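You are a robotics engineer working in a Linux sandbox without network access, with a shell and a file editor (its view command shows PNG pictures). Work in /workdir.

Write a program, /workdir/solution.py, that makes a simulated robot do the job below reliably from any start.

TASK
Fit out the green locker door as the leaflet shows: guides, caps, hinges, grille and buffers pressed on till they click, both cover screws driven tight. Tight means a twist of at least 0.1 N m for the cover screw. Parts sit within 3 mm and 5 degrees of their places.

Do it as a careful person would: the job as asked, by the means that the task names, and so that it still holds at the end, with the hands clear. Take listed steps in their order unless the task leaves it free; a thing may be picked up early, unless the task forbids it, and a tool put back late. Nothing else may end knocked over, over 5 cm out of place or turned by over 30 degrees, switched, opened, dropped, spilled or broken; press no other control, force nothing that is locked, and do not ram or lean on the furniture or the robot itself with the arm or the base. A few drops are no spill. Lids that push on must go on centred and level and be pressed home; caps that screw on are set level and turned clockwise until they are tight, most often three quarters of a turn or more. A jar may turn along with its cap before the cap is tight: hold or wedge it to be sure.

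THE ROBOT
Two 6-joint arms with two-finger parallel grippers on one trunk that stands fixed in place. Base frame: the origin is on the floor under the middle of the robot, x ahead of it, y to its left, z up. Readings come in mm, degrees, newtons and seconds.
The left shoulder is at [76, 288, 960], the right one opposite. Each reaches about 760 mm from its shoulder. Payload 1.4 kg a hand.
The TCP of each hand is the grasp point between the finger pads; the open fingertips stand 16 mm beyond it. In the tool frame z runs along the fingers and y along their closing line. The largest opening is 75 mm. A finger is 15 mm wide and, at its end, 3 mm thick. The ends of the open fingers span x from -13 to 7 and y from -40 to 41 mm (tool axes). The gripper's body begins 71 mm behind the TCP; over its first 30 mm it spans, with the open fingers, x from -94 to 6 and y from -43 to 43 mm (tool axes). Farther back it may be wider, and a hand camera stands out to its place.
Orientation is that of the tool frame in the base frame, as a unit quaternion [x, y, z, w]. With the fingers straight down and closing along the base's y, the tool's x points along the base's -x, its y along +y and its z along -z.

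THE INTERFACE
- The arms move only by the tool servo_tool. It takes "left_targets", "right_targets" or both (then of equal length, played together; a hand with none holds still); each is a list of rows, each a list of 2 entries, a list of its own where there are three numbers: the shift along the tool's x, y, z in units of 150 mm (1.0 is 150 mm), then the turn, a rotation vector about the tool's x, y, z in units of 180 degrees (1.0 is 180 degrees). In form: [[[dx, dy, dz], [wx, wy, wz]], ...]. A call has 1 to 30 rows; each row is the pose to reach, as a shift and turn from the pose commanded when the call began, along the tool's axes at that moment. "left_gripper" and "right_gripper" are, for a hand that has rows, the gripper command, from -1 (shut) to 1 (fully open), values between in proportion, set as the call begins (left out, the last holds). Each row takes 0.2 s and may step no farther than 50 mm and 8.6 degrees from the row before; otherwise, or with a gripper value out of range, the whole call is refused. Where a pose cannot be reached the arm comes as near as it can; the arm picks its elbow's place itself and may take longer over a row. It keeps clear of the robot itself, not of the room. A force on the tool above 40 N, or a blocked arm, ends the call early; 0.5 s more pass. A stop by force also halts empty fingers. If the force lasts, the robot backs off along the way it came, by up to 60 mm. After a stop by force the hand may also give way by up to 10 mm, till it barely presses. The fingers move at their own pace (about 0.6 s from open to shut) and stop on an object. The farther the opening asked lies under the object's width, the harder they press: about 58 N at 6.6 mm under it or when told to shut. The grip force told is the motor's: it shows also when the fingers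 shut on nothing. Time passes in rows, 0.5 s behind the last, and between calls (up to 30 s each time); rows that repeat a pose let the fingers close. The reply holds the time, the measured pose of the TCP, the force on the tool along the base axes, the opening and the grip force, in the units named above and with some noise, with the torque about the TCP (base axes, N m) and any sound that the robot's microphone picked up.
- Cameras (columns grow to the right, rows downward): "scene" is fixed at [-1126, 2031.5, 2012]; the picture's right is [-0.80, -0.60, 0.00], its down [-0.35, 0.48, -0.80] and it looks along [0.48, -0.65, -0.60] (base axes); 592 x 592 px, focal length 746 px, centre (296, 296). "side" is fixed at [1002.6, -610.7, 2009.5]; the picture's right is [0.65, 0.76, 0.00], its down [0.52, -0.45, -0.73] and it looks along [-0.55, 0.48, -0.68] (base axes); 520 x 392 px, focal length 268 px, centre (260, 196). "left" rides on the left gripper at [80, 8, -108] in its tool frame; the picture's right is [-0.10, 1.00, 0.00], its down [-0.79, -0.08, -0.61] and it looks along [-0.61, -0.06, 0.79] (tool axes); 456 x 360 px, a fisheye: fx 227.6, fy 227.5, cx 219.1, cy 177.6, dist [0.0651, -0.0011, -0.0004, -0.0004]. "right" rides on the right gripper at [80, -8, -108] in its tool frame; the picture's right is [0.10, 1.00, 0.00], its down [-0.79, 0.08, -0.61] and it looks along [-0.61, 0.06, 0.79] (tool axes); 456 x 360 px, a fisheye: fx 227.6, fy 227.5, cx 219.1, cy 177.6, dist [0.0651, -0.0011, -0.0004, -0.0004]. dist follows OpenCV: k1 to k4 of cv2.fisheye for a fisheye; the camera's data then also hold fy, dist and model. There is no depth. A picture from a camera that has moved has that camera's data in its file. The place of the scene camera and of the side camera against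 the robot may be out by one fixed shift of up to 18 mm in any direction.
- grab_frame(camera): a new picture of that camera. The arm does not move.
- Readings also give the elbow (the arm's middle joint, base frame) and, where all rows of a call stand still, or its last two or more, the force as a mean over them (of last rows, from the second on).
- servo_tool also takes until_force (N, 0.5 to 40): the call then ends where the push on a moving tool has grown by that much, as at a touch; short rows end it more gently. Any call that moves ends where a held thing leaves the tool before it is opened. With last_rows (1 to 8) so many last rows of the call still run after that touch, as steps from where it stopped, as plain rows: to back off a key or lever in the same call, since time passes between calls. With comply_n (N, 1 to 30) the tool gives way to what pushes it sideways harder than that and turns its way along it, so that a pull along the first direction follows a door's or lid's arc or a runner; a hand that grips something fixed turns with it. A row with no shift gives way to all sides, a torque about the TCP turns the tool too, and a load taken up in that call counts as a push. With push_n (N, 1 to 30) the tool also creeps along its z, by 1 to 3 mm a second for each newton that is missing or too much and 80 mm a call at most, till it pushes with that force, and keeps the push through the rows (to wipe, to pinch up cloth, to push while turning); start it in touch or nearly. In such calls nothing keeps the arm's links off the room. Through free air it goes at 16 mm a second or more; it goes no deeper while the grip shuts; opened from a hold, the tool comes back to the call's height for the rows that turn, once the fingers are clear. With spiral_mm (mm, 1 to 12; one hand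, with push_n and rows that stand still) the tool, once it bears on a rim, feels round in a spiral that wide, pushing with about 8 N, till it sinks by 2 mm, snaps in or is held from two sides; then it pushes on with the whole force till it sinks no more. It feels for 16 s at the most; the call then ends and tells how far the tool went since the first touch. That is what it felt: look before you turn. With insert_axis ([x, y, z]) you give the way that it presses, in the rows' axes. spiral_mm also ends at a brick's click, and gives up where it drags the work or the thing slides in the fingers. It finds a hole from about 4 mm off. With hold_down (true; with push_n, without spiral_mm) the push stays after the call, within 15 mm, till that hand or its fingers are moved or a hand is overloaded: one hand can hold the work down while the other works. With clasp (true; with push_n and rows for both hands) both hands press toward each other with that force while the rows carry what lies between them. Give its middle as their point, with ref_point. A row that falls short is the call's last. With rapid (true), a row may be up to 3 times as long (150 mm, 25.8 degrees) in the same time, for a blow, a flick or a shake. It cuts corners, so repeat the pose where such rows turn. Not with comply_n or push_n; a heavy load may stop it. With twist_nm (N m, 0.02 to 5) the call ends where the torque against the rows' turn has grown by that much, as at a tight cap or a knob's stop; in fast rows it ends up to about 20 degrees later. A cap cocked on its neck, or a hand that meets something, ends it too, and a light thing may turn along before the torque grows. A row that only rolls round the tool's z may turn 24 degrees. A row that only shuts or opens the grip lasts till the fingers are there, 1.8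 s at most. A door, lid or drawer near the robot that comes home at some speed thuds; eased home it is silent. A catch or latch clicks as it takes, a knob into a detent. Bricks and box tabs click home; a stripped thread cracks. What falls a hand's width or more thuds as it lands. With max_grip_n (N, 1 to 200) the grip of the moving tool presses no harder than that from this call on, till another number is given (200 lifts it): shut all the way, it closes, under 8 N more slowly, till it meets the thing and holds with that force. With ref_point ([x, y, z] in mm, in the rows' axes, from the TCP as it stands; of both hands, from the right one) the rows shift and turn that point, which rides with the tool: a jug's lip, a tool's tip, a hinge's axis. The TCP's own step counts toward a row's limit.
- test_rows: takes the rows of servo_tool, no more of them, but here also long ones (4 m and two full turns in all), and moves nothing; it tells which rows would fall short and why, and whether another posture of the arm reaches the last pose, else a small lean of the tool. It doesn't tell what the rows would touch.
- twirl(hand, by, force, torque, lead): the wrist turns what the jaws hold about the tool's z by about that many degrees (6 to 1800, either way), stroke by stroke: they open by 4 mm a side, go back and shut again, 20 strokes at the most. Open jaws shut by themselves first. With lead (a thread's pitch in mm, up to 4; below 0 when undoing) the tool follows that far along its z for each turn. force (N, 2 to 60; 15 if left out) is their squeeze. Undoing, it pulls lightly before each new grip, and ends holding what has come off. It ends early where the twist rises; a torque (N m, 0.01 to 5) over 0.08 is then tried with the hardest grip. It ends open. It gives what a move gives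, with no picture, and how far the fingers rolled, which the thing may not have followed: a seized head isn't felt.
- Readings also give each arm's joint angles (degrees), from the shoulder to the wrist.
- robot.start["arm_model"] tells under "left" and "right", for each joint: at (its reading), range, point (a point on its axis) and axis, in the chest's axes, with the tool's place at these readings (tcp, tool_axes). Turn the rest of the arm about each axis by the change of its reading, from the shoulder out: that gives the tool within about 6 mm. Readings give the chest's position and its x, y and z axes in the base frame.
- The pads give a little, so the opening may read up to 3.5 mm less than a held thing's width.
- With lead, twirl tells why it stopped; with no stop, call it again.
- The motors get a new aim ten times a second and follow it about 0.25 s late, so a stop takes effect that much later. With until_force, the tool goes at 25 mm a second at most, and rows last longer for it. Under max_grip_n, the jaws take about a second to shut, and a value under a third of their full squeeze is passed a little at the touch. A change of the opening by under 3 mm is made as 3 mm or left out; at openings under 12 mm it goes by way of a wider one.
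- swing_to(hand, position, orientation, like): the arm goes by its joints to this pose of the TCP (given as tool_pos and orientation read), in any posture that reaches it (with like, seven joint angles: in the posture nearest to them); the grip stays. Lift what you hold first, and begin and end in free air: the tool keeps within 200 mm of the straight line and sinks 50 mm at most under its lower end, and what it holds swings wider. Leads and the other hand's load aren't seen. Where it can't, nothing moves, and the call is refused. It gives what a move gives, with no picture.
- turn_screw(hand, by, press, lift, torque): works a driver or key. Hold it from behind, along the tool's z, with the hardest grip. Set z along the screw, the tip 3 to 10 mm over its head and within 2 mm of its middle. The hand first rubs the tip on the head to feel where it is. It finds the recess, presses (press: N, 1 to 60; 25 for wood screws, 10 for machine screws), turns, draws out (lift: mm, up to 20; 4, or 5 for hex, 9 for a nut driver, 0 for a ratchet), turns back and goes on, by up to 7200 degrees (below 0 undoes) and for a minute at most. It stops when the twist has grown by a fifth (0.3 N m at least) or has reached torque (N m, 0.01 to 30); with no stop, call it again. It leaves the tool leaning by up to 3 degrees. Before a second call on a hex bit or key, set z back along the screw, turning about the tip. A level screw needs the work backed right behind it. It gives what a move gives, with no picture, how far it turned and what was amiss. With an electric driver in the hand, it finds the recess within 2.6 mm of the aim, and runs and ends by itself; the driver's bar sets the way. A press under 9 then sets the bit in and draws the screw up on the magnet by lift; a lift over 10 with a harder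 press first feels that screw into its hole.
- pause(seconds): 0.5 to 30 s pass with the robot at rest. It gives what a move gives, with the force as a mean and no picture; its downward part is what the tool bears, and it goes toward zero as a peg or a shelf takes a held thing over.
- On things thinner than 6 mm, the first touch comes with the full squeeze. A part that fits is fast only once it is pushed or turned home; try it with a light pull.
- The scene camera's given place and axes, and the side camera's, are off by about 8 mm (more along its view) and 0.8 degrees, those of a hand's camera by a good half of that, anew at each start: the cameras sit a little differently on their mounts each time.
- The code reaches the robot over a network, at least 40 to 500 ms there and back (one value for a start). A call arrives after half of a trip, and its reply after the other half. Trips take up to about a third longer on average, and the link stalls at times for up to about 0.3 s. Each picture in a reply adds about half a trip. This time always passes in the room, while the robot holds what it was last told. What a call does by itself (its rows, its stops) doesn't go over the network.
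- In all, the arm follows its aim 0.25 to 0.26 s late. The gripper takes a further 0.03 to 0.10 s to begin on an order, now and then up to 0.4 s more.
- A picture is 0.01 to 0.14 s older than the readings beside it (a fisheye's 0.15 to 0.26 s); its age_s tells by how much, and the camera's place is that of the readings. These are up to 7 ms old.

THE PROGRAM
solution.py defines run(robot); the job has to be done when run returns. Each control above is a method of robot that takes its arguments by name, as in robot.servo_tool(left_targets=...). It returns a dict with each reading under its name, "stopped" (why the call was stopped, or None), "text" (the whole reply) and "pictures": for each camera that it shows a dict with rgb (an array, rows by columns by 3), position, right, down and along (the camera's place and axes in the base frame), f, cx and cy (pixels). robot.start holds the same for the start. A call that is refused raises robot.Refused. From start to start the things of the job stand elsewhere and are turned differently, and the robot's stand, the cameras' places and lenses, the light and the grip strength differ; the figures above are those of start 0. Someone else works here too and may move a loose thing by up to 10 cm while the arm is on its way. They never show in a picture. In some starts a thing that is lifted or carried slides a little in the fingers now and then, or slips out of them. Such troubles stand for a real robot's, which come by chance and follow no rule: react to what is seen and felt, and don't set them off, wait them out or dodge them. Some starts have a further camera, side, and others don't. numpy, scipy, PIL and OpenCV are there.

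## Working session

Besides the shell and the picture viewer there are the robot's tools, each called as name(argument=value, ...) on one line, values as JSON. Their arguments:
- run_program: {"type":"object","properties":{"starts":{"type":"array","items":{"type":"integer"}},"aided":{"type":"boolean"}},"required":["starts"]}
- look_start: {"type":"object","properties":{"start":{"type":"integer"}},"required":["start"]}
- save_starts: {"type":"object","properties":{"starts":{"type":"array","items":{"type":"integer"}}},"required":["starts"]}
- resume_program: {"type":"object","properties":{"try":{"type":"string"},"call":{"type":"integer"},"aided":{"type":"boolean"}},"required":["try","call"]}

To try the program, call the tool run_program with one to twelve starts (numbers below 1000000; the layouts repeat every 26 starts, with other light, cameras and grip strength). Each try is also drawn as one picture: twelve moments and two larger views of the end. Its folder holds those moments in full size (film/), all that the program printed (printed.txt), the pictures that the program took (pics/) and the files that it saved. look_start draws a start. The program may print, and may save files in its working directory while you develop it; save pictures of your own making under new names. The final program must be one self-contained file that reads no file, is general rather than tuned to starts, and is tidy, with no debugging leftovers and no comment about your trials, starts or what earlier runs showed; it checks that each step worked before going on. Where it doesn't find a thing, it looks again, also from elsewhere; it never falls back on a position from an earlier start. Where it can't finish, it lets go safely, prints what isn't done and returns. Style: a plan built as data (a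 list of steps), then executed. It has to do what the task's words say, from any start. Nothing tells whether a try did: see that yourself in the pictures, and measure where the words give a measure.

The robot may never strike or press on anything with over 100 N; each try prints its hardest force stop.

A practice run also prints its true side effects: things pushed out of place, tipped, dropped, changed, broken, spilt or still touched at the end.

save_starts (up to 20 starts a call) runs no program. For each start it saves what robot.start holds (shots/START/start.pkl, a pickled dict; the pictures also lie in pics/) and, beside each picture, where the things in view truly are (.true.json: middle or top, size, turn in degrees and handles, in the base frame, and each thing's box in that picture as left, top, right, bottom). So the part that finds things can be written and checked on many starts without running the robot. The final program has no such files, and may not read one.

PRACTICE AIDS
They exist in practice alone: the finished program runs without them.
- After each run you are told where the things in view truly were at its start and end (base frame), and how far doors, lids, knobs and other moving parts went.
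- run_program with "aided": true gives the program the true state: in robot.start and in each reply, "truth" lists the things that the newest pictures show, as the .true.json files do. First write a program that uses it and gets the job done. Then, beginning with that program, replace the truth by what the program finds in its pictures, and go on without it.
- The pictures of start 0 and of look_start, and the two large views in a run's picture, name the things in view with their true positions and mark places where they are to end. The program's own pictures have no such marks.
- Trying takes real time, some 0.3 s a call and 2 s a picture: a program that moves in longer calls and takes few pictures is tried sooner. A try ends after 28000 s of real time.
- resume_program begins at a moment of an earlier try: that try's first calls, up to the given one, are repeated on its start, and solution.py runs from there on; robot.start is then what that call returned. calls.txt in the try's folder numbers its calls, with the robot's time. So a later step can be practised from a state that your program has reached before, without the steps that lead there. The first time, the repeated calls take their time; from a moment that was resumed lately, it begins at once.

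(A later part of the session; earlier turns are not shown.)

```bash
cd /workdir; cat src/66_routes.py
```

```text
# ---------------------------------------------------------------- grips and routes

ROLL = 5
RELEASE = 3.5
EASY_REACH = 645
TIP_POINTS = GRIPPERS["left"][1].solids[0].edge_points(5) * (1, 1.15, 1) + 2 * Z
HEEL = Solid([(x, y, z) for x, z in ((-48, -29.5), (-58, -39), (-94, -49), (-94, -68), (-48, -68)) for y in (0, 21)])
SHANK_POINTS = np.concatenate([solid.edge_points(12) for solid in (*GRIPPERS["left"][1].solids[1:3], HEEL)])
BODY_POINTS = np.concatenate([box((-94, 6), span(45), (-101, -68.5)).edge_points(16),
                              box((74, 96), span(19), (-126, -104)).edge_points(10)])


def finger_points(points, *gaps):
    """Points of one finger, on both fingers at these openings."""
    return np.concatenate([(points + Y * np.asarray(gap)[..., None, None] / 2) * (1, side, 1) for gap in gaps for side in BOTH], -2)


class Grips:
    """The ways to hold a kind of part, as poses of the tool in its frame. The pinch lies at one of several places on the pads."""

    def __init__(self, kind):
        rolls = np.array([frame(turn=Y * angle) for angle in range(0, 360, ROLL)])
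        ways = [(pinch, side, pad) for pinch in kind.pinches for side in BOTH for pad in pinch.pads]
        poses, costs = [], []
        for pinch, side, (x, z, cost) in ways:
            poses.append(frame(pinch.centre, turn_onto(Y, side * pinch.axis)) @ rolls @ frame((-x, 0, -z)))
            fingers = carry(poses[-1], finger_points(np.r_[TIP_POINTS, SHANK_POINTS], pinch.width + 1.5))
            room = np.minimum(kind.model.distance(fingers).min(1), kind.model.distance(carry(poses[-1], BODY_POINTS)).min(1) - 3)
            deeper = carry(poses[-1], finger_points(TIP_POINTS + 2.5 * Z, pinch.width + 1.5))
            costs.append(np.where(room > 0, pinch.cost + cost + 0.5 * (kind.model.distance(deeper).min(1) < 0), np.inf))
        self.poses, self.costs = np.concatenate(poses), np.concatenate(costs)
        self.axes = np.repeat([pinch.axis for pinch, _, _ in ways], len(rolls), 0)
        self.widths = np.repeat([pinch.width for pinch, _, _ in ways], len(rolls))
        self.ways = ways  #DBG


grips_of = functools.cache(Grips)


class Room:
    """The space that some bodies on the furniture leave for a hand, and the hand's poses that have led to mishaps."""

    def __init__(self, bodies, shunned=()):
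        self.exact, self.shunned = copy.deepcopy(GROUND), list(shunned)
        for body in bodies:
            self.exact.add(*body)
        self.close, self.tight, self.loose = (self.exact.grown(margin) for margin in (1, 2, 5))

    def for_tips(self, tools, *gaps, reliefs=None):
        """How far the fingertips could sink from these poses, with a narrow and with a wide berth."""
        tips = carry(tools, finger_points(TIP_POINTS, *gaps).astype(np.float32))
        return [relief.clearance(tips) for relief in reliefs or (self.tight, self.loose)]

    def for_rest(self, tools, gap):
        """How far the rest of the hand could sink."""
        return np.minimum(*(self.loose.clearance(carry(tools, points.astype(np.float32)))
                            for points in (finger_points(SHANK_POINTS, gap), BODY_POINTS)))

    def cost(self, tools, width):
        opened = min(width + 2 * RELEASE, WIDEST)
        (tips, berth), rest = self.for_tips(tools, width, opened), self.for_rest(tools, opened)
        cost = 0.6 * ramp(tips, 3, -0.5) ** 2 + 0.3 * (berth < -1) + 0.6 * ramp(rest, 12, 2) ** 2
        return np.where((tips > -0.5) & (rest > 2), cost + self.wariness(tools), np.inf)

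    def wariness(self, tools):
        return sum(np.exp(-(((tools - pose) / (0.3, 0.3, 0.3, 15)) ** 2).sum((-2, -1))) for pose in self.shunned)

    def opening(self, tool, width):
        """The widest of some openings around this width for which the fingertips have room."""
        openings = [min(width + 2 * slack, WIDEST) for slack in (8, 6, RELEASE)]
        room = [min(self.for_tips(tool, width, (width + each) / 2, each)[0], self.for_rest(tool, each), 1) for each in openings]
        return next(each for each, clear in zip(openings, room) if clear >= room[-1] - 0.3)

    def free_spots(self, width, highest, count=18):
        """Places on the board, or as high up as the door's floor, with this much bare ground around them, the roomiest first."""
        grid = level_grid(BOARD.low, BOARD.high, 4, 0)
        heights = self.tight.at(grid)
        bare = (cv2.morphologyEx(heights, cv2.MORPH_GRADIENT, np.ones((3, 3))) < 0.5) & (heights > -1) & (heights < highest + 0.2)
        room = cv2.distanceTransform(np.pad(bare, 1).astype(np.uint8), cv2.DIST_L2, 5)[1:-1, 1:-1] * 4 + 4
        spots = []
        while len(spots) < count and room.max() > width:
            spots.append(grid[np.unravel_index(room.argmax(), room.shape)])
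            room[np.linalg.norm(grid - spots[-1], axis=-1) < 65] = 0
        return spots


def ramp(values, start, end):
    return np.clip((values - start) / (end - start), 0, 1)


def reach_cost(arm, tools):
    """How awkward it is for the arm to come down on these poses."""
    above = tools.copy()
    above[:, 2, 3] += 30
    margin = np.minimum(arm.reach(tools)[1], arm.reach(above)[1] + 0.5)
    wrist = carry(inverse(arm.base), tools[:, :3] @ [-44, 0, -166, 1])
    cost = 0.6 * ramp(margin, 12, 1.5) ** 2 + 0.6 * ramp(wrist[:, 0], 240, 190)
    return np.where((margin > 1.5) & (wrist[:, 0] > 190), cost, np.inf)


@dataclass
class Holds:
    """Ways to have a part in a hand at some places: which place, which arm and grip, the tool's pose and the cost."""
    places: np.ndarray
    holds: np.ndarray
    tools: np.ndarray
    costs: np.ndarray

    @staticmethod
    def joined(many):
        return Holds(*map(np.concatenate, zip(*(vars(each).values() for each in many))))

    def only(self, chosen):
        return Holds(*(values[chosen] for values in vars(self).values()))


def cheapest(keys, costs, size):
    best = np.full(size, np.inf)
    np.minimum.at(best, keys, costs)
    return best


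def holds_at(kind, poses, arms, room, slant):
    """The holds of a part at these poses, with the closing line no steeper than the slant."""
    grips, poses = grips_of(kind), np.reshape(poses, (-1, 1, 4, 4))
    if kind.symmetry is ROUND:
        spins = np.arctan2(poses[:, 0, 2, 1], poses[:, 0, 2, 0]) + np.pi / 2
        poses = poses @ np.reshape([frame(turn=Z * np.degrees(spin)) for spin in spins], poses.shape)
    poses = (poses @ np.array(kind.symmetry)).reshape(-1, 4, 4).astype(np.float32)
    upward, slopes = (poses[:, 2, :3] @ grips.poses[:, :3, k].T.astype(np.float32) for k in (2, 1))
    needed = (np.arange(len(poses)) % len(kind.symmetry) == 0)[:, None] | (grips.axes[:, 2] == 0)
    rows, picks = np.nonzero((upward < -0.55) & (np.abs(slopes) < np.sin(np.radians(slant))) & np.isfinite(grips.costs) & needed)
    tools = poses[rows] @ grips.poses[picks].astype(np.float32)
    corners = carry(tools, np.array([(6.3, 0, 16.7), (-5.5, 0, 16.7), (96, 0, -104), (-94, 0, -49)], np.float32))
    likely = np.flatnonzero(GROUND.clearance(corners) > -4)
    costs = np.full((len(arms), len(tools)), np.inf)
    costs[:, likely] = [reach_cost(arm, tools[likely]) for arm in arms]
    for width in np.unique(grips.widths):
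        mine = np.flatnonzero(np.isfinite(costs).any(0) & (grips.widths[picks] == width))
        for some in np.array_split(mine, 1 + len(mine) // 500):
            costs[:, some] += room.cost(tools[some], width)
    costs += grips.costs[picks] + 0.25 * (upward[rows, picks] + 1) + 1.5 * np.abs(slopes[rows, picks])
    hands, chosen = np.nonzero(np.isfinite(costs))
    return Holds(rows[chosen] // len(kind.symmetry), hands * len(grips.poses) + picks[chosen], tools[chosen], costs[hands, chosen])


class Routes:
    """The cheapest ways to bring a part from any hold to one of its goals, with put-downs on the way where they help."""

    LEG = 1.2

    def __init__(self, kind, goals, arms, room, highest=FLOOR):
        self.kind, self.arms, self.room, self.highest, self.grips = kind, arms, room, highest, grips_of(kind)
        self.size = len(arms) * len(self.grips.poses)
        self.goals, self.stops, self.spots, self.rests = [pose for pose, _ in goals], None, [], None
        self.ends = holds_at(kind, self.goals, arms, room, 45)
        self.ends.costs += np.array([cost for _, cost in goals])[self.ends.places]
        self.to_go = cheapest(self.ends.holds, self.ends.costs, self.size)

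    def allow_stops(self):
        kind, poses, steadiness = self.kind, [], []
        width = min(kind.model.radius, np.median(kind.model.high - kind.model.low) / 2 + 12)
        self.spots = self.room.free_spots(width, self.highest) or self.room.free_spots(width / 2, self.highest)
        for spot in self.spots:
            for rest, steady in kind.rests:
                for pose in kind.headings(rest, 15) if steady > 10 else ():
                    pose = shifted(pose, spot + Z * self.room.exact.at(spot))
                    points = carry(pose, kind.filling[::7])
                    if np.ptp(self.room.loose.at(points)) < 0.5 and np.ptp(self.room.exact.at(points)) < 0.5:
                        poses.append(pose)
                        steadiness.append(steady)
        picks = holds_at(kind, poses, self.arms, self.room, 12)
        steady, rolls, drops = np.array(steadiness)[picks.places], 360 // ROLL, []
        for tilt in range(-3, 4):
            drop = picks.only(steady * 0.5 > abs(tilt) * ROLL * (1 + (steady < 15)))
            drop.holds += (drop.holds + tilt) % rolls - drop.holds % rolls
            drop.costs += self.LEG + (3 + 20 * abs(tilt)) / np.array(steadiness)[drop.places] * 0.5
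            drops.append(drop.only(np.isfinite(self.grips.costs[drop.holds % len(self.grips.poses)])))
        self.stops, direct = Holds.joined(drops), self.to_go
        for _ in range(5):
            onward = cheapest(picks.places, picks.costs + self.to_go[picks.holds], len(poses))
            self.to_go = np.minimum(direct, cheapest(self.stops.holds, self.stops.costs + onward[self.stops.places], self.size))
        self.stops.costs += onward[self.stops.places]
        self.rests = np.reshape(poses, (-1, 4, 4)), onward

    def best_pick(self, pose):
        """The cost of the best route from this pose, its first hold and the tool's pose for that."""
        picks = holds_at(self.kind, [pose], self.arms, self.room, 35)
        if not len(picks.costs):
            return np.inf, None, None
        if self.stops is None and (picks.costs + self.to_go[picks.holds]).min() > self.LEG + 0.8:
            self.allow_stops()
        costs = picks.costs + self.to_go[picks.holds]
        return costs.min(), picks.holds[costs.argmin()], squared(picks.tools[costs.argmin()])

    def best_place(self, hold):
        """Where a part in this hold goes next: its pose, and the number of the goal, or None for a put-down."""
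        offers = [(each.costs[k], each, k) for each in (self.ends, self.stops) if each is not None
                  for k in np.flatnonzero(each.holds == hold)]
        cost, each, k = min(offers, key=first, default=(np.inf, None, None))
        if np.isinf(cost):
            return None, None
        return squared(each.tools[k]) @ inverse(self.grips.poses[hold % len(self.grips.poses)]), each.places[k] if each is self.ends else None

    def onward_costs(self, poses):
        """The cost of going on after a part is let go in these poses, all over one spot."""
        rests, onward = self.rests
        near = np.linalg.norm(carry(rests, self.kind.centre[None])[:, 0, :2] - carry(poses[0], self.kind.centre)[:2], axis=1) < 5
        turns = (rests[near, None] @ np.array(self.kind.symmetry))[..., :3, :3]
        angles = np.degrees(np.arccos(np.clip((np.einsum("pij,rsij->prs", poses[:, :3, :3], turns).max(2) - 1) / 2, -1, 1)))
        return np.min(onward[near] + angles / 15, axis=1, initial=6)

    def any_place(self, arm):
        """A pose on free ground in which the hand can leave its load, however it holds it, and from which a route goes on."""
        if self.stops is None:
            self.allow_stops()
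        load, kind, room, offers = arm.load, self.kind, self.room, []
        floors = np.array([(rest @ turn)[2, :3] for rest, steadiness in kind.rests for turn in kind.symmetry if steadiness > -1])
        for lean, spot in itertools.product(range(-35, 51, 5), self.spots):
            poses = np.array([frame(turn=leaning(heading, lean)) @ load.pose for heading in range(-150, 151, 15)])
            poses[:, :3, 3] += spot - carry(poses, kind.centre[None])[:, 0]
            points = carry(poses, kind.skin[::3])
            poses[:, 2, 3] -= room.exact.clearance(points)
            tools = poses @ inverse(load.pose)
            drops = np.maximum(0, 0.5 - room.for_tips(tools, load.width, load.width + 2 * RELEASE)[0])
            tools[:, 2, 3] += drops
            tilt = np.degrees(np.arccos(np.clip(floors @ poses[0, 2, :3], -1, 1).max()))
            costs = (reach_cost(arm, tools) + room.cost(tools, load.width) + np.ptp(room.loose.at(points), axis=1)
                     + drops / 3 + tilt / 25 + abs(lean - 5) / 100 + 0.7 * self.onward_costs(poses))
            offers.append((costs.min(), tools[costs.argmin()] @ load.pose))
        cost, pose = min(offers, key=first, default=(np.inf, None))
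        log(" any place %.1f" % cost)  #DBG
        if np.isinf(cost):
            raise Trouble(f"there is no room to lay the {kind.name} down")
        return pose


def on_pads(points, inset):
    """Which points, in the tool's frame, lie between the pads by at least the inset."""
    x, z = points[..., 0], points[..., 2]
    return (x < 6.3 - inset) & (z < 16 - inset) & (z > -12) & (x - z > -21.5 + 1.4 * inset)


def rough_grips(part, arms, room):
    """Grips that need not fit a part's faces, for getting it out of a tight place: cost, arm, tool's pose and opening."""
    kind = part.kind
    points = carry(part.pose, kind.filling[np.random.default_rng(0).permutation(len(kind.filling))[:900]]).astype(np.float32)
    found = []
    for heading in range(0, 360, 12):
        ahead, leans = rot(heading * Z)[:, 0], np.array(list(itertools.product(range(-40, 53, 6), range(-28, 29, 7))))
        turns = np.array([frame(turn=rot(heading * Z) @ rot(roll * X) @ leaning(0, pitch)) for pitch, roll in leans], np.float32)
        for along in np.linspace(-1, 1, 7) * min(0.7 * kind.model.radius, 14):
            tools, middle = turns.copy(), part.centre + along * ahead
            near = points[np.abs((points - middle) @ ahead) < 9]
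            if len(near) < 20:
                continue
            tools[:, :3, 3] = middle - tools[:, :3, :3] @ (0, 0, 12)
            across = (near - tools[:, None, :3, 3]) @ tools[:, :3, 1:2]
            tools[:, :3, 3] += tools[:, :3, 1] * (across.max(1) + across.min(1)) / 2
            gaps = np.ptp(across, axis=1)[:, 0] + 6
            sinks = np.minimum(room.for_tips(tools, gaps - 8, gaps, reliefs=[room.close])[0] - 0.8, room.for_rest(tools, gaps) - 2)
            tools[:, 2, 3] -= np.minimum(sinks, 3)
            reaches = np.array([reach_cost(arm, tools) for arm in arms])
            for k in np.flatnonzero(np.isfinite(reaches).any(0) & (gaps < WIDEST)):
                local = carry(inverse(tools[k]), points)
                held, around = local[on_pads(local, 1)], local[on_pads(local, -2.5)]
                if len(held) < 15:
                    continue
                sides = [held[side * held[:, 1] > (side * held[:, 1]).max() - 0.7] for side in BOTH]
                line = sides[0].mean(0) - sides[1].mean(0)
                wedge = max((side * around[:, 1]).max() - (side * held[:, 1]).max() for side in BOTH)
                spare = gaps[k] / 2 - np.abs(around[:, 1]).max()
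                cost = (angle_between(line, Y) / 25) ** 2 + (wedge / 1.3) ** 2 + 8 / np.sqrt(len(held)) + abs(leans[k, 1]) / 50 + abs(along) / 30
                if spare > 1.5 and line[1] > 3:
                    found.append((cost + reaches[:, k].min() + room.wariness(tools[k]), arms[reaches[:, k].argmin()], squared(tools[k]), gaps[k]))
    found = sorted(found, key=first)[:150]
    return sorted(((cost + 0.5 * sum(tips < 0 for tips in room.for_tips(tool, gap, gap + 3)), arm, tool, gap)
                   for cost, arm, tool, gap in found), key=first)


def remoteness(arms, spot):
    """How far a spot lies beyond the easy reach of both arms."""
    return min(np.linalg.norm(arm.outward(spot)) for arm in arms) - EASY_REACH


def easing_shifts(part, arms, room):
    """Free ways along the ground to where a part would be nearer or less hemmed in, each with what it gains."""
    points, berths = carry(part.pose, part.kind.skin), [room.exact.grown(margin) for margin in (3, 6, 9, 12)]

    def hardship(shift):
        hemmed = sum(np.mean(berth.at(points + shift) > points[:, 2].min() + 3) for berth in berths)
        return max(remoteness(arms, part.centre + shift), 0) / 20 + hemmed + np.linalg.norm(shift) / 250

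    for heading in range(0, 360, 20):
        way = rot(heading * Z)[:, 0]
        free = [way * length for length in (10, 25, 60, 120) if GROUND.at(part.centre + way * (length + 14)) >= TABLE
                and room.exact.clearance(points + np.linspace(way * 4, way * length, 12)[:, None]).min() > -2]
        if free:
            shift = min(free, key=hardship)
            yield hardship(0 * Z) - hardship(shift), shift


def shoves(part, arms, room):
    """Ways to shove a part with the shut fingertips: cost, arm, tool's first pose, its stroke, and whether it wipes over the top."""
    points, found = carry(part.pose, part.kind.skin) - part.centre, []
    crowded = copy.deepcopy(room.close)
    crowded.add(*part.body)
    for (gain, shift), arm in itertools.product(list(easing_shifts(part, arms, room)), arms):
        way, outward = unit(shift), unit(arm.outward(part.centre))
        angles = np.mgrid[-45:46:15, 0:61:4, -90:91:15].reshape(3, -1).T
        turns = turn_onto(X, outward) @ Rotation.from_euler("ZYZ", angles * (1, -1, 1), degrees=True).as_matrix() @ DOWN
        for gap, beyond in itertools.product((5, 9, 13), (0, 4)):
            back = gap - (points @ way).min()
            tools = np.tile(np.eye(4), (len(turns), 1, 1))
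            tools[:, :3, :3] = turns
            tools[:, :3, 3] = part.centre - back * way + beyond * outward + (points[:, 2].min() + 4) * Z - turns @ (0.4, 0, 15.5)
            near = np.flatnonzero(arm.reach(tools)[1] > 1)[::1 + 4 * (remoteness([arm], part.centre) < 0)]
            if gain <= 0 or not len(near):
                continue
            tools, stroke = tools[near], shift + (gap - 3) * way
            later = [frame(stroke * share) @ tools for share in (0, 0.3, 0.6, 1)]
            rise = np.maximum(2 - np.min([room.for_rest(each, 0) for each in later], 0), 1 - room.for_tips(later[-1], 0, reliefs=[room.close])[0])
            start = np.maximum(rise, 1 - room.for_tips(tools, 0, reliefs=[crowded])[0])
            tools[:, 2, 3] += start
            costs = (np.maximum(reach_cost(arm, tools), reach_cost(arm, frame(stroke) @ tools)) + room.wariness(tools) - gain
                     + 3 * (np.maximum(rise, 0) / np.ptp(points[:, 2])) ** 2 + (start > rise + 2) + gap / 40 - beyond / 15
                     + np.abs(angles[near]) @ (1 / 300, 1 / 200, 1 / 400))
            best = costs.argmin()
            found.append((costs[best], arm, tools[best], stroke, start[best] > rise[best] + 2))
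    return sorted((each for each in found if np.isfinite(each[0])), key=first)
```

```bash
cd /workdir; cat src/70_survey.py src/74_handling.py
```

```text
# ---------------------------------------------------------------- the bench

# Poses of the left hand, mirrored for the right: place, heading, lean, opening.
# The first views are given in the robot's frame, the others in the kit's.
FIRST_VIEWS = [((440, 130, 970), -20, 30, 75), ((430, -20, 950), -60, 28, 45), ((500, 30, 940), -30, 38, 75),
               ((520, 250, 980), -10, 35, 75), ((350, -100, 990), -55, 25, 75)]
DOOR_VIEWS = [((-130, 0, 110), -85, 15, 30), ((-70, 120, 100), 25, 20, 50),
              ((-120, 130, 90), -40, -10, 10), ((-10, 90, 80), -80, 35, 75), ((60, 70, 90), -15, 35, 75)]
BOARD_VIEWS = [((60, 250, 110), 0, 30, 75), ((50, 420, 110), 5, 30, 75), ((-30, 400, 130), 0, 8, 75),
               ((-30, 250, 130), -5, 8, 75), ((-170, 90, 130), -15, 0, 75), ((-175, 250, 130), -5, 0, 75),
               ((-175, 400, 130), 0, 0, 75)]
IN_SIGHT = np.array([(5, 0, 45), (45, 0, 40), (5, 0, 90), (60, 0, 80), (10, 0, 150), (90, 0, 130), (10, 0, 230)])
DETOURS = [np.array([0, -lift, lift * tuck, 0, 0, 0]) for lift in range(0, 44, 4) for tuck in (0, 0.5)]


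@dataclass
class Load:
    """A part in a hand: its pose in the tool's frame, the doubt about that, and the width between the pads."""
    part: Part
    pose: np.ndarray
    doubt: np.ndarray
    width: float
    hold: int | None = None


class Bench:
    """Both arms, what they have seen of the kit, and how they get about over it."""

    def __init__(self, robot):
        self.robot = robot
        self.arms = [Arm(robot, hand) for hand in HANDS]
        self.parts = []

    def bodies(self, *without):
        """The parts that lie or sit somewhere."""
        without += tuple(arm.load.part for arm in self.arms if arm.load)
        return [part.body for part in self.parts if part not in without]

    def headroom(self, arm, room, tools, *gaps):
        """How far a hand and its load could sink from these poses."""
        points = [finger_points(np.r_[TIP_POINTS, SHANK_POINTS], *gaps), BODY_POINTS]
        if arm.load:
            points.append(carry(arm.load.pose, arm.load.part.kind.skin))
        return room.loose.clearance(carry(tools, np.concatenate(points)))

    def overhead(self, arm, room, pose, *gaps):
        """The pose raised till the hand is well clear, as far as the arm reaches."""
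        poses = np.array([shifted(pose, rise * Z) for rise in range(0, 84, 4)])
        wanted = np.ceil((14 - self.headroom(arm, room, pose, *gaps)) / 4)
        return poses[int(np.clip(wanted, 0, max(0, np.cumprod(arm.reach(poses)[1] > 0.3).sum() - 1)))]

    def cross(self, arm, room, joints, opening=None, **options):
        """Rise, and swing to these joint readings on a way that clears the room."""
        gaps = arm.gap, arm.gap if opening is None else opening
        above = self.overhead(arm, room, arm.pose, *gaps)
        if above[2, 3] > arm.pose[2, 3] + 1:
            arm.glide(above, 70, still=0)
        best = []
        for detour in DETOURS:
            stops = np.clip([arm.joints + detour, joints + detour], JOINT_LOW, JOINT_HIGH)
            way = np.concatenate([np.linspace(arm.joints, stops[0], 4), np.linspace(*stops, 24), np.linspace(stops[1], joints, 4)])
            tools = np.array([arm.predict(each, 0)[0] for each in way])
            spare = self.headroom(arm, room, tools, *gaps)
            needed = np.min([spare[k] - 4 + 0.2 * np.linalg.norm(tools[:, :3, 3] - tools[k, :3, 3], axis=1) for k in (0, -1)], 0)
            best.append((min(0, (spare - np.minimum(needed, 30)).min()), stops if detour.any() else []))
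            if best[-1][0] == 0:
                break
        log("   way", len(best), "%.0f" % max(best, key=first)[0])  #DBG
        arm.swing(*max(best, key=first)[1], joints, opening=opening, **options)

    def park(self, arm):
        if not arm.parked:
            self.cross(arm, Room(self.bodies()), solve(arm.hand, frame((200, SIDE[arm.hand] * 450, 980), leaning(0, -5)))[0])
            arm.parked = True

    def travel(self, arm, pose, opening=None):
        """Bring a hand down to a pose and to rest there, with the other one out of its way."""
        self.park(self.arms[arm is self.arms[0]])
        room, step = Room(self.bodies()), offset(pose, arm.pose)
        if np.linalg.norm(step[:2]) > 8 or np.linalg.norm(step[3:]) > 5:
            above = self.overhead(arm, room, pose, arm.gap, arm.gap if opening is None else opening)
            if above[2, 3] < pose[2, 3] + 1:
                return self.cross(arm, room, arm.joints_for(pose), opening, still=3)
            self.cross(arm, room, arm.joints_for(above), opening)
        arm.glide(pose, opening=opening, still=3)

    def snap(self, arm):
        reply = self.robot.grab_frame(camera=arm.hand)
        return View(arm, reply["pictures"][arm.hand])

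    def locate(self, view, scales=(4, 4, 2, 2, 1, 1)):
        """Find where the hand truly is from its newest view, and let the arm learn from it."""
        arm, guess = view.arm, view.pose
        held = [(arm.load.part.kind.model, guess @ arm.load.pose)] if arm.load else []
        information, agreement = fit_view(view, LANDMARKS, self.bodies() + held, arm.uncertainty() * 1.5, scales)
        arm.learn(view.pose, information)
        log("   look", offset(view.pose, guess), "ok %.2f" % agreement)  #DBG
        return view

    def look(self, arm):
        return self.locate(self.snap(arm))

    def evidence(self, view, *without):
        return Evidence(view, FURNITURE + self.bodies(*without))

    def viewpoint(self, arm, place, heading, lean):
        """The nearest pose to this one, mirrored for a right hand, that the arm reaches with ease."""
        pose = frame(np.multiply(place, (1, SIDE[arm.hand], 1)), leaning(SIDE[arm.hand] * heading, lean))
        outward = unit(arm.outward(pose[:3, 3]))
        poses = [nudged(pose, np.r_[-outward * 3 * k, np.cross(outward, Z) * k]) for k in range(-6, 50)]
        margins = arm.reach(np.array(poses))[1]
        return poses[np.argmin(np.abs(np.arange(-6, 50)) + 100 * np.maximum(5 - margins, 0))]

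    def find_door(self, arm):
        """Find the kit from above, and from there a first guess at the arm's errors."""
        side, views, kit = SIDE[arm.hand], [], None
        for place, heading, lean, opening in FIRST_VIEWS:
            if kit is None:
                arm.swing(solve(arm.hand, frame(np.multiply(place, (1, side, 1)), leaning(side * heading, lean)))[0],
                          opening=opening, still=3)
                views.append(self.snap(arm))
                if len(views) >= 3:
                    fit_mount(arm, views)
                    kit = find_kit(views)
        if kit is None:
            raise Trouble("the door is not in sight")
        arm.base = inverse(kit)
        for view in views * 2:
            arm.forget(view.joints)
            arm.joints, arm.slack, arm.residue = view.joints, view.slack, np.zeros(6)
            view.pose = arm.pose
            self.locate(view, (8, 8, 8, 8, 4, 4, 4, 2, 2, 1, 1))
        return views

    def survey(self):
        """Let each arm learn its errors over the door and look over its side of the board, then find the parts."""
        self.parts, views = [], []
        for arm, other in (self.arms, self.arms[::-1]):
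            self.park(other)
            mine = self.find_door(arm)
            for *pose, opening in DOOR_VIEWS + BOARD_VIEWS:
                arm.swing(arm.joints_for(self.viewpoint(arm, *pose)), opening=opening, still=3)
                mine.append(self.snap(arm))
                if len(mine) == 6:
                    fit_mount(arm, mine)
                self.locate(mine[-1], (8, 8, 4, 4, 4, 2, 2, 1, 1))
            views += mine
        evidence = [self.evidence(view) for view in views]
        self.parts.append(find_leaflet(evidence))
        for each in evidence:
            each.add(self.parts[0].body)
        self.find(evidence, ["screwdriver"] + [step.name for step in PLAN if step.action == "fit"])

    def find(self, evidence, names, *area, **options):
        """Add the named parts that the evidence shows to the known ones, with a close look at the doubtful ones."""
        looked, found = [], []

        def closer(spot):
            views = [each.view for each in evidence
                     if np.linalg.norm(each.view.camera[:3, 3] - spot) < 190 and each.view.sees(spot[None])[0]]
            known = len(views)
            if all(np.linalg.norm(spot - other) > 25 for other in looked):
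                looked.append(spot)
                for _ in range(2 - known):
                    views += self.look_at(spot, views)
            return [self.evidence(view) for view in views[known:]]

        for part in find_parts(evidence, names, closer, *area, **options):
            self.parts.append(part)
            found.append(part)
        return found

    def look_at(self, spot, earlier, nearest=0):
        """A view of a spot, as close and steep as can be, and from another side than the earlier views."""
        room, offers = Room(self.bodies()), []
        turns = np.array([frame(turn=leaning(heading, lean)) for heading in range(-150, 151, 15) for lean in range(-24, 50, 8)])
        tools = np.concatenate([frame(spot) @ turns @ frame(-point) for point in IN_SIGHT if point[2] >= nearest])
        for arm in self.arms:
            eyes = (tools @ arm.mount)[:, :3, 3] - spot
            worth = np.sqrt(np.maximum(unit(eyes)[:, 2], 0)) / np.linalg.norm(eyes, axis=1) * (1.0 if arm.parked else 1.2)
            for view in earlier:
                worth *= np.minimum(1, 0.3 + np.linalg.norm(eyes + spot - view.camera[:3, 3], axis=1) / 160)
            worth *= (reach_cost(arm, tools) < 0.5) & (self.headroom(arm, room, tools, WIDEST) > 20)
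            offers.append((worth.max(), arm, tools[worth.argmax()]))
        worth, arm, tool = max(offers, key=first)
        if worth <= 0:
            return []
        self.travel(arm, tool, WIDEST)
        return [self.look(arm)]

    def sweeps(self, spot):
        """Ever wider looks for a thing that was last at this spot, if anywhere: new views, the area that they cover,
        and how plainly the thing has to show."""
        if spot is not None:
            spot, views = np.r_[np.clip(spot[:2], *WORKTOP), FLOOR], []
            for _ in range(3):
                views += self.look_at(spot, views)
            yield views, spot[:2] - 130, spot[:2] + 130, 0.9
            yield [view for side in (X, Y, -X, -Y) for view in self.look_at(spot + 85 * side, [], 80)], spot[:2] - 190, spot[:2] + 190, 0.85
        for shift, turn, plain in (((20, -60, -15), 25, 0.8), ((-10, 50, -15), -25, 0.6)):
            views = []
            for arm in self.arms:
                for place, heading, lean, _ in DOOR_VIEWS[-2:] + BOARD_VIEWS:
                    self.travel(arm, self.viewpoint(arm, np.add(place, shift), heading + turn, lean), WIDEST)
                    views.append(self.look(arm))
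            yield views, *WORKTOP, plain

    def search(self, name, lost=None):
        """Find a loose part anew, first around the place where it was lost."""
        self.parts, evidence = [part for part in self.parts if part is not lost], []
        for views, low, high, plain in self.sweeps(lost and lost.centre):
            evidence = evidence[-12:] + [self.evidence(view) for view in views]
            for part in evidence and self.find(evidence, [name], low, high, plain=plain):
                part.seen_close = True
                return part
        raise Trouble(f"a {name} is nowhere to be seen")


# ---------------------------------------------------------------- handling parts

HOVER = 28.0
SLIDE = np.diag([5, 0.8, 5, 3, 15, 3.0]) ** 2


def upward(tool):
    """The way up that keeps the pads in their planes."""
    return unit(Z - tool[:3, 1] * tool[2, 1])


def within(step, shift, turn):
    return np.linalg.norm(step[:3]) < shift and np.linalg.norm(step[3:]) < turn


def squeezed(kind, pose, width):
    """The pose of a part in the tool's frame once the pads, this far apart, have squared it."""
    lines = [(angle_between(line, Y), line, carry(pose @ turn, centre))
             for centre, axis, across, *_ in kind.pinches if abs(across - width) < 2
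             for turn in kind.symmetry for line in np.outer(BOTH, (pose @ turn)[:3, :3] @ axis)]
    angle, line, centre = min(lines, key=first, default=(90, None, None))
    return nudged(pose, np.r_[0, -centre[1], 0, rotvec(turn_onto(line, Y))], centre) if angle < 50 else pose


class Handler(Bench):
    """Takes parts up, carries them and lays them down."""

    attempt = None

    def vantage(self, arm, room, part, tool):
        """A pose over the tool's from which the camera has a clear view of a part, and not too flat a one."""
        heights = HOVER + np.array([0, 15, 35, 60])
        poses = np.array([shifted(tool, height * upward(tool)) for height in heights])
        points = carry(part.pose, part.kind.skin[::4])[:, None]
        rays = (poses @ arm.mount)[:, None, None, :3, 3] - points
        clear = (room.exact.clearance(points + rays * np.linspace(0.02, 1, 50)[:, None]) > -1).mean(1)
        steep = np.minimum(unit(rays)[..., 2].mean((1, 2)) / 0.4, 1)
        return poses[np.argmax(clear * steep - heights / 300 - (arm.reach(poses)[1] < 0.5))]

    def recheck(self, arm, part):
        """Look at a part from where the hand is, and make sure that it lies as it was thought to."""
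        evidence = [self.evidence(self.look(arm), part)]
        seen = refined(part.kind, part.pose, evidence, (2, 2, 1, 1), part.level, 0.3)
        twins = [] if part.seen_close else [refined(part.kind, pose, evidence, (2, 1, 1), False, 0.3) for pose in part.kind.twins(seen.pose)]
        part.sure = (seen.sharpness > 0.5 and within(part.kind.apart(seen.pose, part.pose), 4, 8)
                     and all(twin.score < 1.05 * seen.score for twin in twins))
        log("  recheck", part.sure, seen.info, part.kind.apart(seen.pose, part.pose), *[twin.info for twin in twins])  #DBG
        show(self, evidence[0].view, seen, "re")  #DBG
        if not part.sure:
            raise Mishap(f"the {part.kind.name} does not lie as it did")
        part.pose = seen.pose

    def take(self, arm, part, tool, width, hold=None):
        """Come down on a part, shut the fingers on it and lift it. Without a planned hold, any width will do."""
        room, grip, up = Room(self.bodies(part)), inverse(part.pose) @ tool, upward(tool)
        opening, self.attempt = width + 6 if hold is None else room.opening(tool, width), tool
        self.travel(arm, self.vantage(arm, room, part, tool), opening)
        self.recheck(arm, part)
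        tool = part.pose @ grip
        arm.glide(shifted(tool, 7 * up), 40)
        if arm.ease_to(tool, up=up) > 3:
            raise Mishap(f"the hand touched something above the {part.kind.name}")
        if arm.force[2] > TOUCH or room.for_tips(tool, width, reliefs=[room.exact])[0] < 1.5:
            arm.push(1.5, 4)
        part.sure = False
        arm.wait(4, opening=0)
        if arm.gap < 2.5:
            self.withdraw(arm, opening)
            raise Mishap(f"the fingers missed the {part.kind.name}")
        miss, axes = inverse(tool) @ arm.pose, arm.pose[:3, :3]
        doubt = np.diag([0, 0, 0, 1.5, 3, 1.5]) ** 2
        doubt[:3, :3] = axes.T @ np.diag([1.3, 1.3, 0.6]) ** 2 @ axes * np.outer((1, 0.4, 1), (1, 0.4, 1))
        arm.load = Load(part, inverse(grip @ frame(miss[:3, 3] * (1, 0, 1), rotvec(miss) * Y)), doubt, arm.gap + part.kind.give, hold)
        if hold is None or abs(arm.load.width - width) > 2:
            arm.load.pose, arm.load.doubt, arm.load.hold = squeezed(part.kind, arm.load.pose, arm.load.width), 6 * doubt, None
        part.sure, part.fitted, part.host, self.attempt = True, False, None, None
        arm.glide(shifted(arm.pose, HOVER * Z), 40, still=0)

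    def shove(self, arm, part, tool, stroke, wipes):
        """Come down beside a part and push it along, or wipe over it where there is no room beside it."""
        self.attempt, before = tool, part.centre
        self.travel(arm, self.vantage(arm, Room(self.bodies(part)), part, tool), 0)
        self.recheck(arm, part)
        tool, part.sure = shifted(tool, (part.centre - before) * (1, 1, 0)), False
        arm.glide(shifted(tool, 7 * Z), 40)
        arm.ease_to(tool)
        if wipes:
            arm.push(2, 5)
        arm.glide(shifted(arm.pose, stroke), 4 if wipes else 20, **arm.downward(2) if wipes else {})
        part.pose = shifted(part.pose, stroke - 5 * unit(stroke))
        arm.glide(shifted(arm.pose, HOVER * Z - 4 * unit(stroke)), 30)

    def withdraw(self, arm, opening):
        arm.wait(3, opening=opening)
        arm.load = None
        arm.glide(shifted(arm.pose, HOVER * upward(arm.pose)), 40, still=3)

    def release(self, arm):
        arm.load.part.pose = arm.pose @ arm.load.pose
        self.withdraw(arm, Room(self.bodies()).opening(arm.pose, arm.load.width))

    def find_load(self, view):
        """Find how the part sits in the fingers; it may have slid. False if the picture does not show that."""
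        load, evidence = view.arm.load, self.evidence(view)
        kind, guess = load.part.kind, view.pose @ load.pose
        spread = lever(carry(guess, kind.model.middle) - carry(view.pose, 7 * Z), view.pose[:3, :3])
        steady, slid = (judged(kind, fit_body(kind.model, guess, [view], lambda _: evidence.bodies, spread @ doubt @ spread.T, scales), [evidence])
                        for doubt, scales in ((load.doubt, (2, 2, 1, 1)), (SLIDE, (8, 4, 4, 2, 2, 1, 1))))
        best = slid if slid.score > 1.15 * steady.score + 3 or (slid.score > steady.score and slid.sharpness > steady.sharpness + 0.4) else steady
        log("  inhand", best is slid, steady.info, offset(steady.pose, guess), slid.info, offset(slid.pose, guess))  #DBG
        show(self, view, best, "in")  #DBG
        if best.sharpness > 0.3:
            load.pose = inverse(view.pose) @ best.pose
        return best.sharpness > 0.3

    def can_reach(self, arm, room, pose):
        """Whether the hand can bring its load to this pose, as it holds it now."""
        tool, width = pose @ inverse(arm.load.pose), arm.load.width
        return arm.reach(tool)[1] > -0.5 and room.for_tips(tool, width, reliefs=[room.close])[0] > -2 and room.for_rest(tool, width) > -1

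    def hover(self, arm, room, pose, height):
        """Hold the load this high over a pose and look at both. The route is dropped if the load sits badly for it."""
        self.travel(arm, shifted(pose, height * Z) @ inverse(arm.load.pose))
        self.check_grip(arm)
        view = self.look(arm)
        if not (self.find_load(view) and self.can_reach(arm, room, pose)) and arm.load.hold is not None:
            arm.load.hold = None
            raise Mishap(f"the {arm.load.part.kind.name} sits badly in the fingers")
        return view

    def check_grip(self, arm):
        if arm.gap < 1.5:
            part, part.pose, part.sure = arm.load.part, arm.pose @ arm.load.pose, False
            arm.load = None
            raise Mishap(f"the {part.kind.name} slipped out")

    def lay_down(self, arm, room, pose):
        """Leave the load on the ground at about this pose."""
        part = arm.load.part
        self.hover(arm, room, pose, 12 - min(0, room.exact.clearance(carry(pose, part.kind.skin))))
        tool = pose @ inverse(arm.load.pose)
        sink = min(room.exact.clearance(carry(pose, part.kind.skin)), room.for_tips(tool, arm.load.width, reliefs=[room.exact])[0])
        arm.glide(shifted(tool, (2.5 - sink) * Z), 30)
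        arm.push(2, 7)
        self.release(arm)
        part.pose, part.level = rested(part.kind, part.pose), True

    def back_off(self):
        """After a mishap, note what has been lost and rise from whatever was touched."""
        for arm in self.arms:
            with contextlib.suppress(Mishap):
                if not arm.parked:
                    if arm.load:
                        arm.wait(3)
                        self.check_grip(arm)
                    arm.glide(self.overhead(arm, Room(self.bodies()), arm.pose, arm.gap), 40)

    def persist(self, action, *arguments):
        """Do something, and begin it again after a mishap."""
        for _ in range(3):
            try:
                return action(*arguments)
            except Mishap as mishap:
                log("  MISHAP", mishap)  #DBG
                self.back_off()
        return action(*arguments)

    @contextlib.contextmanager
    def pinching(self, arm, width, opening):
        """Shut the fingers on a fixed thing of about this width, and open them again whatever happens."""
        try:
            arm.wait(3, opening=0)
            if abs(arm.gap + 0.8 - width) > 3:
                raise Mishap("the fingers did not meet what they were shut on")
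            yield
        finally:
            arm.wait(3, opening=opening)
```

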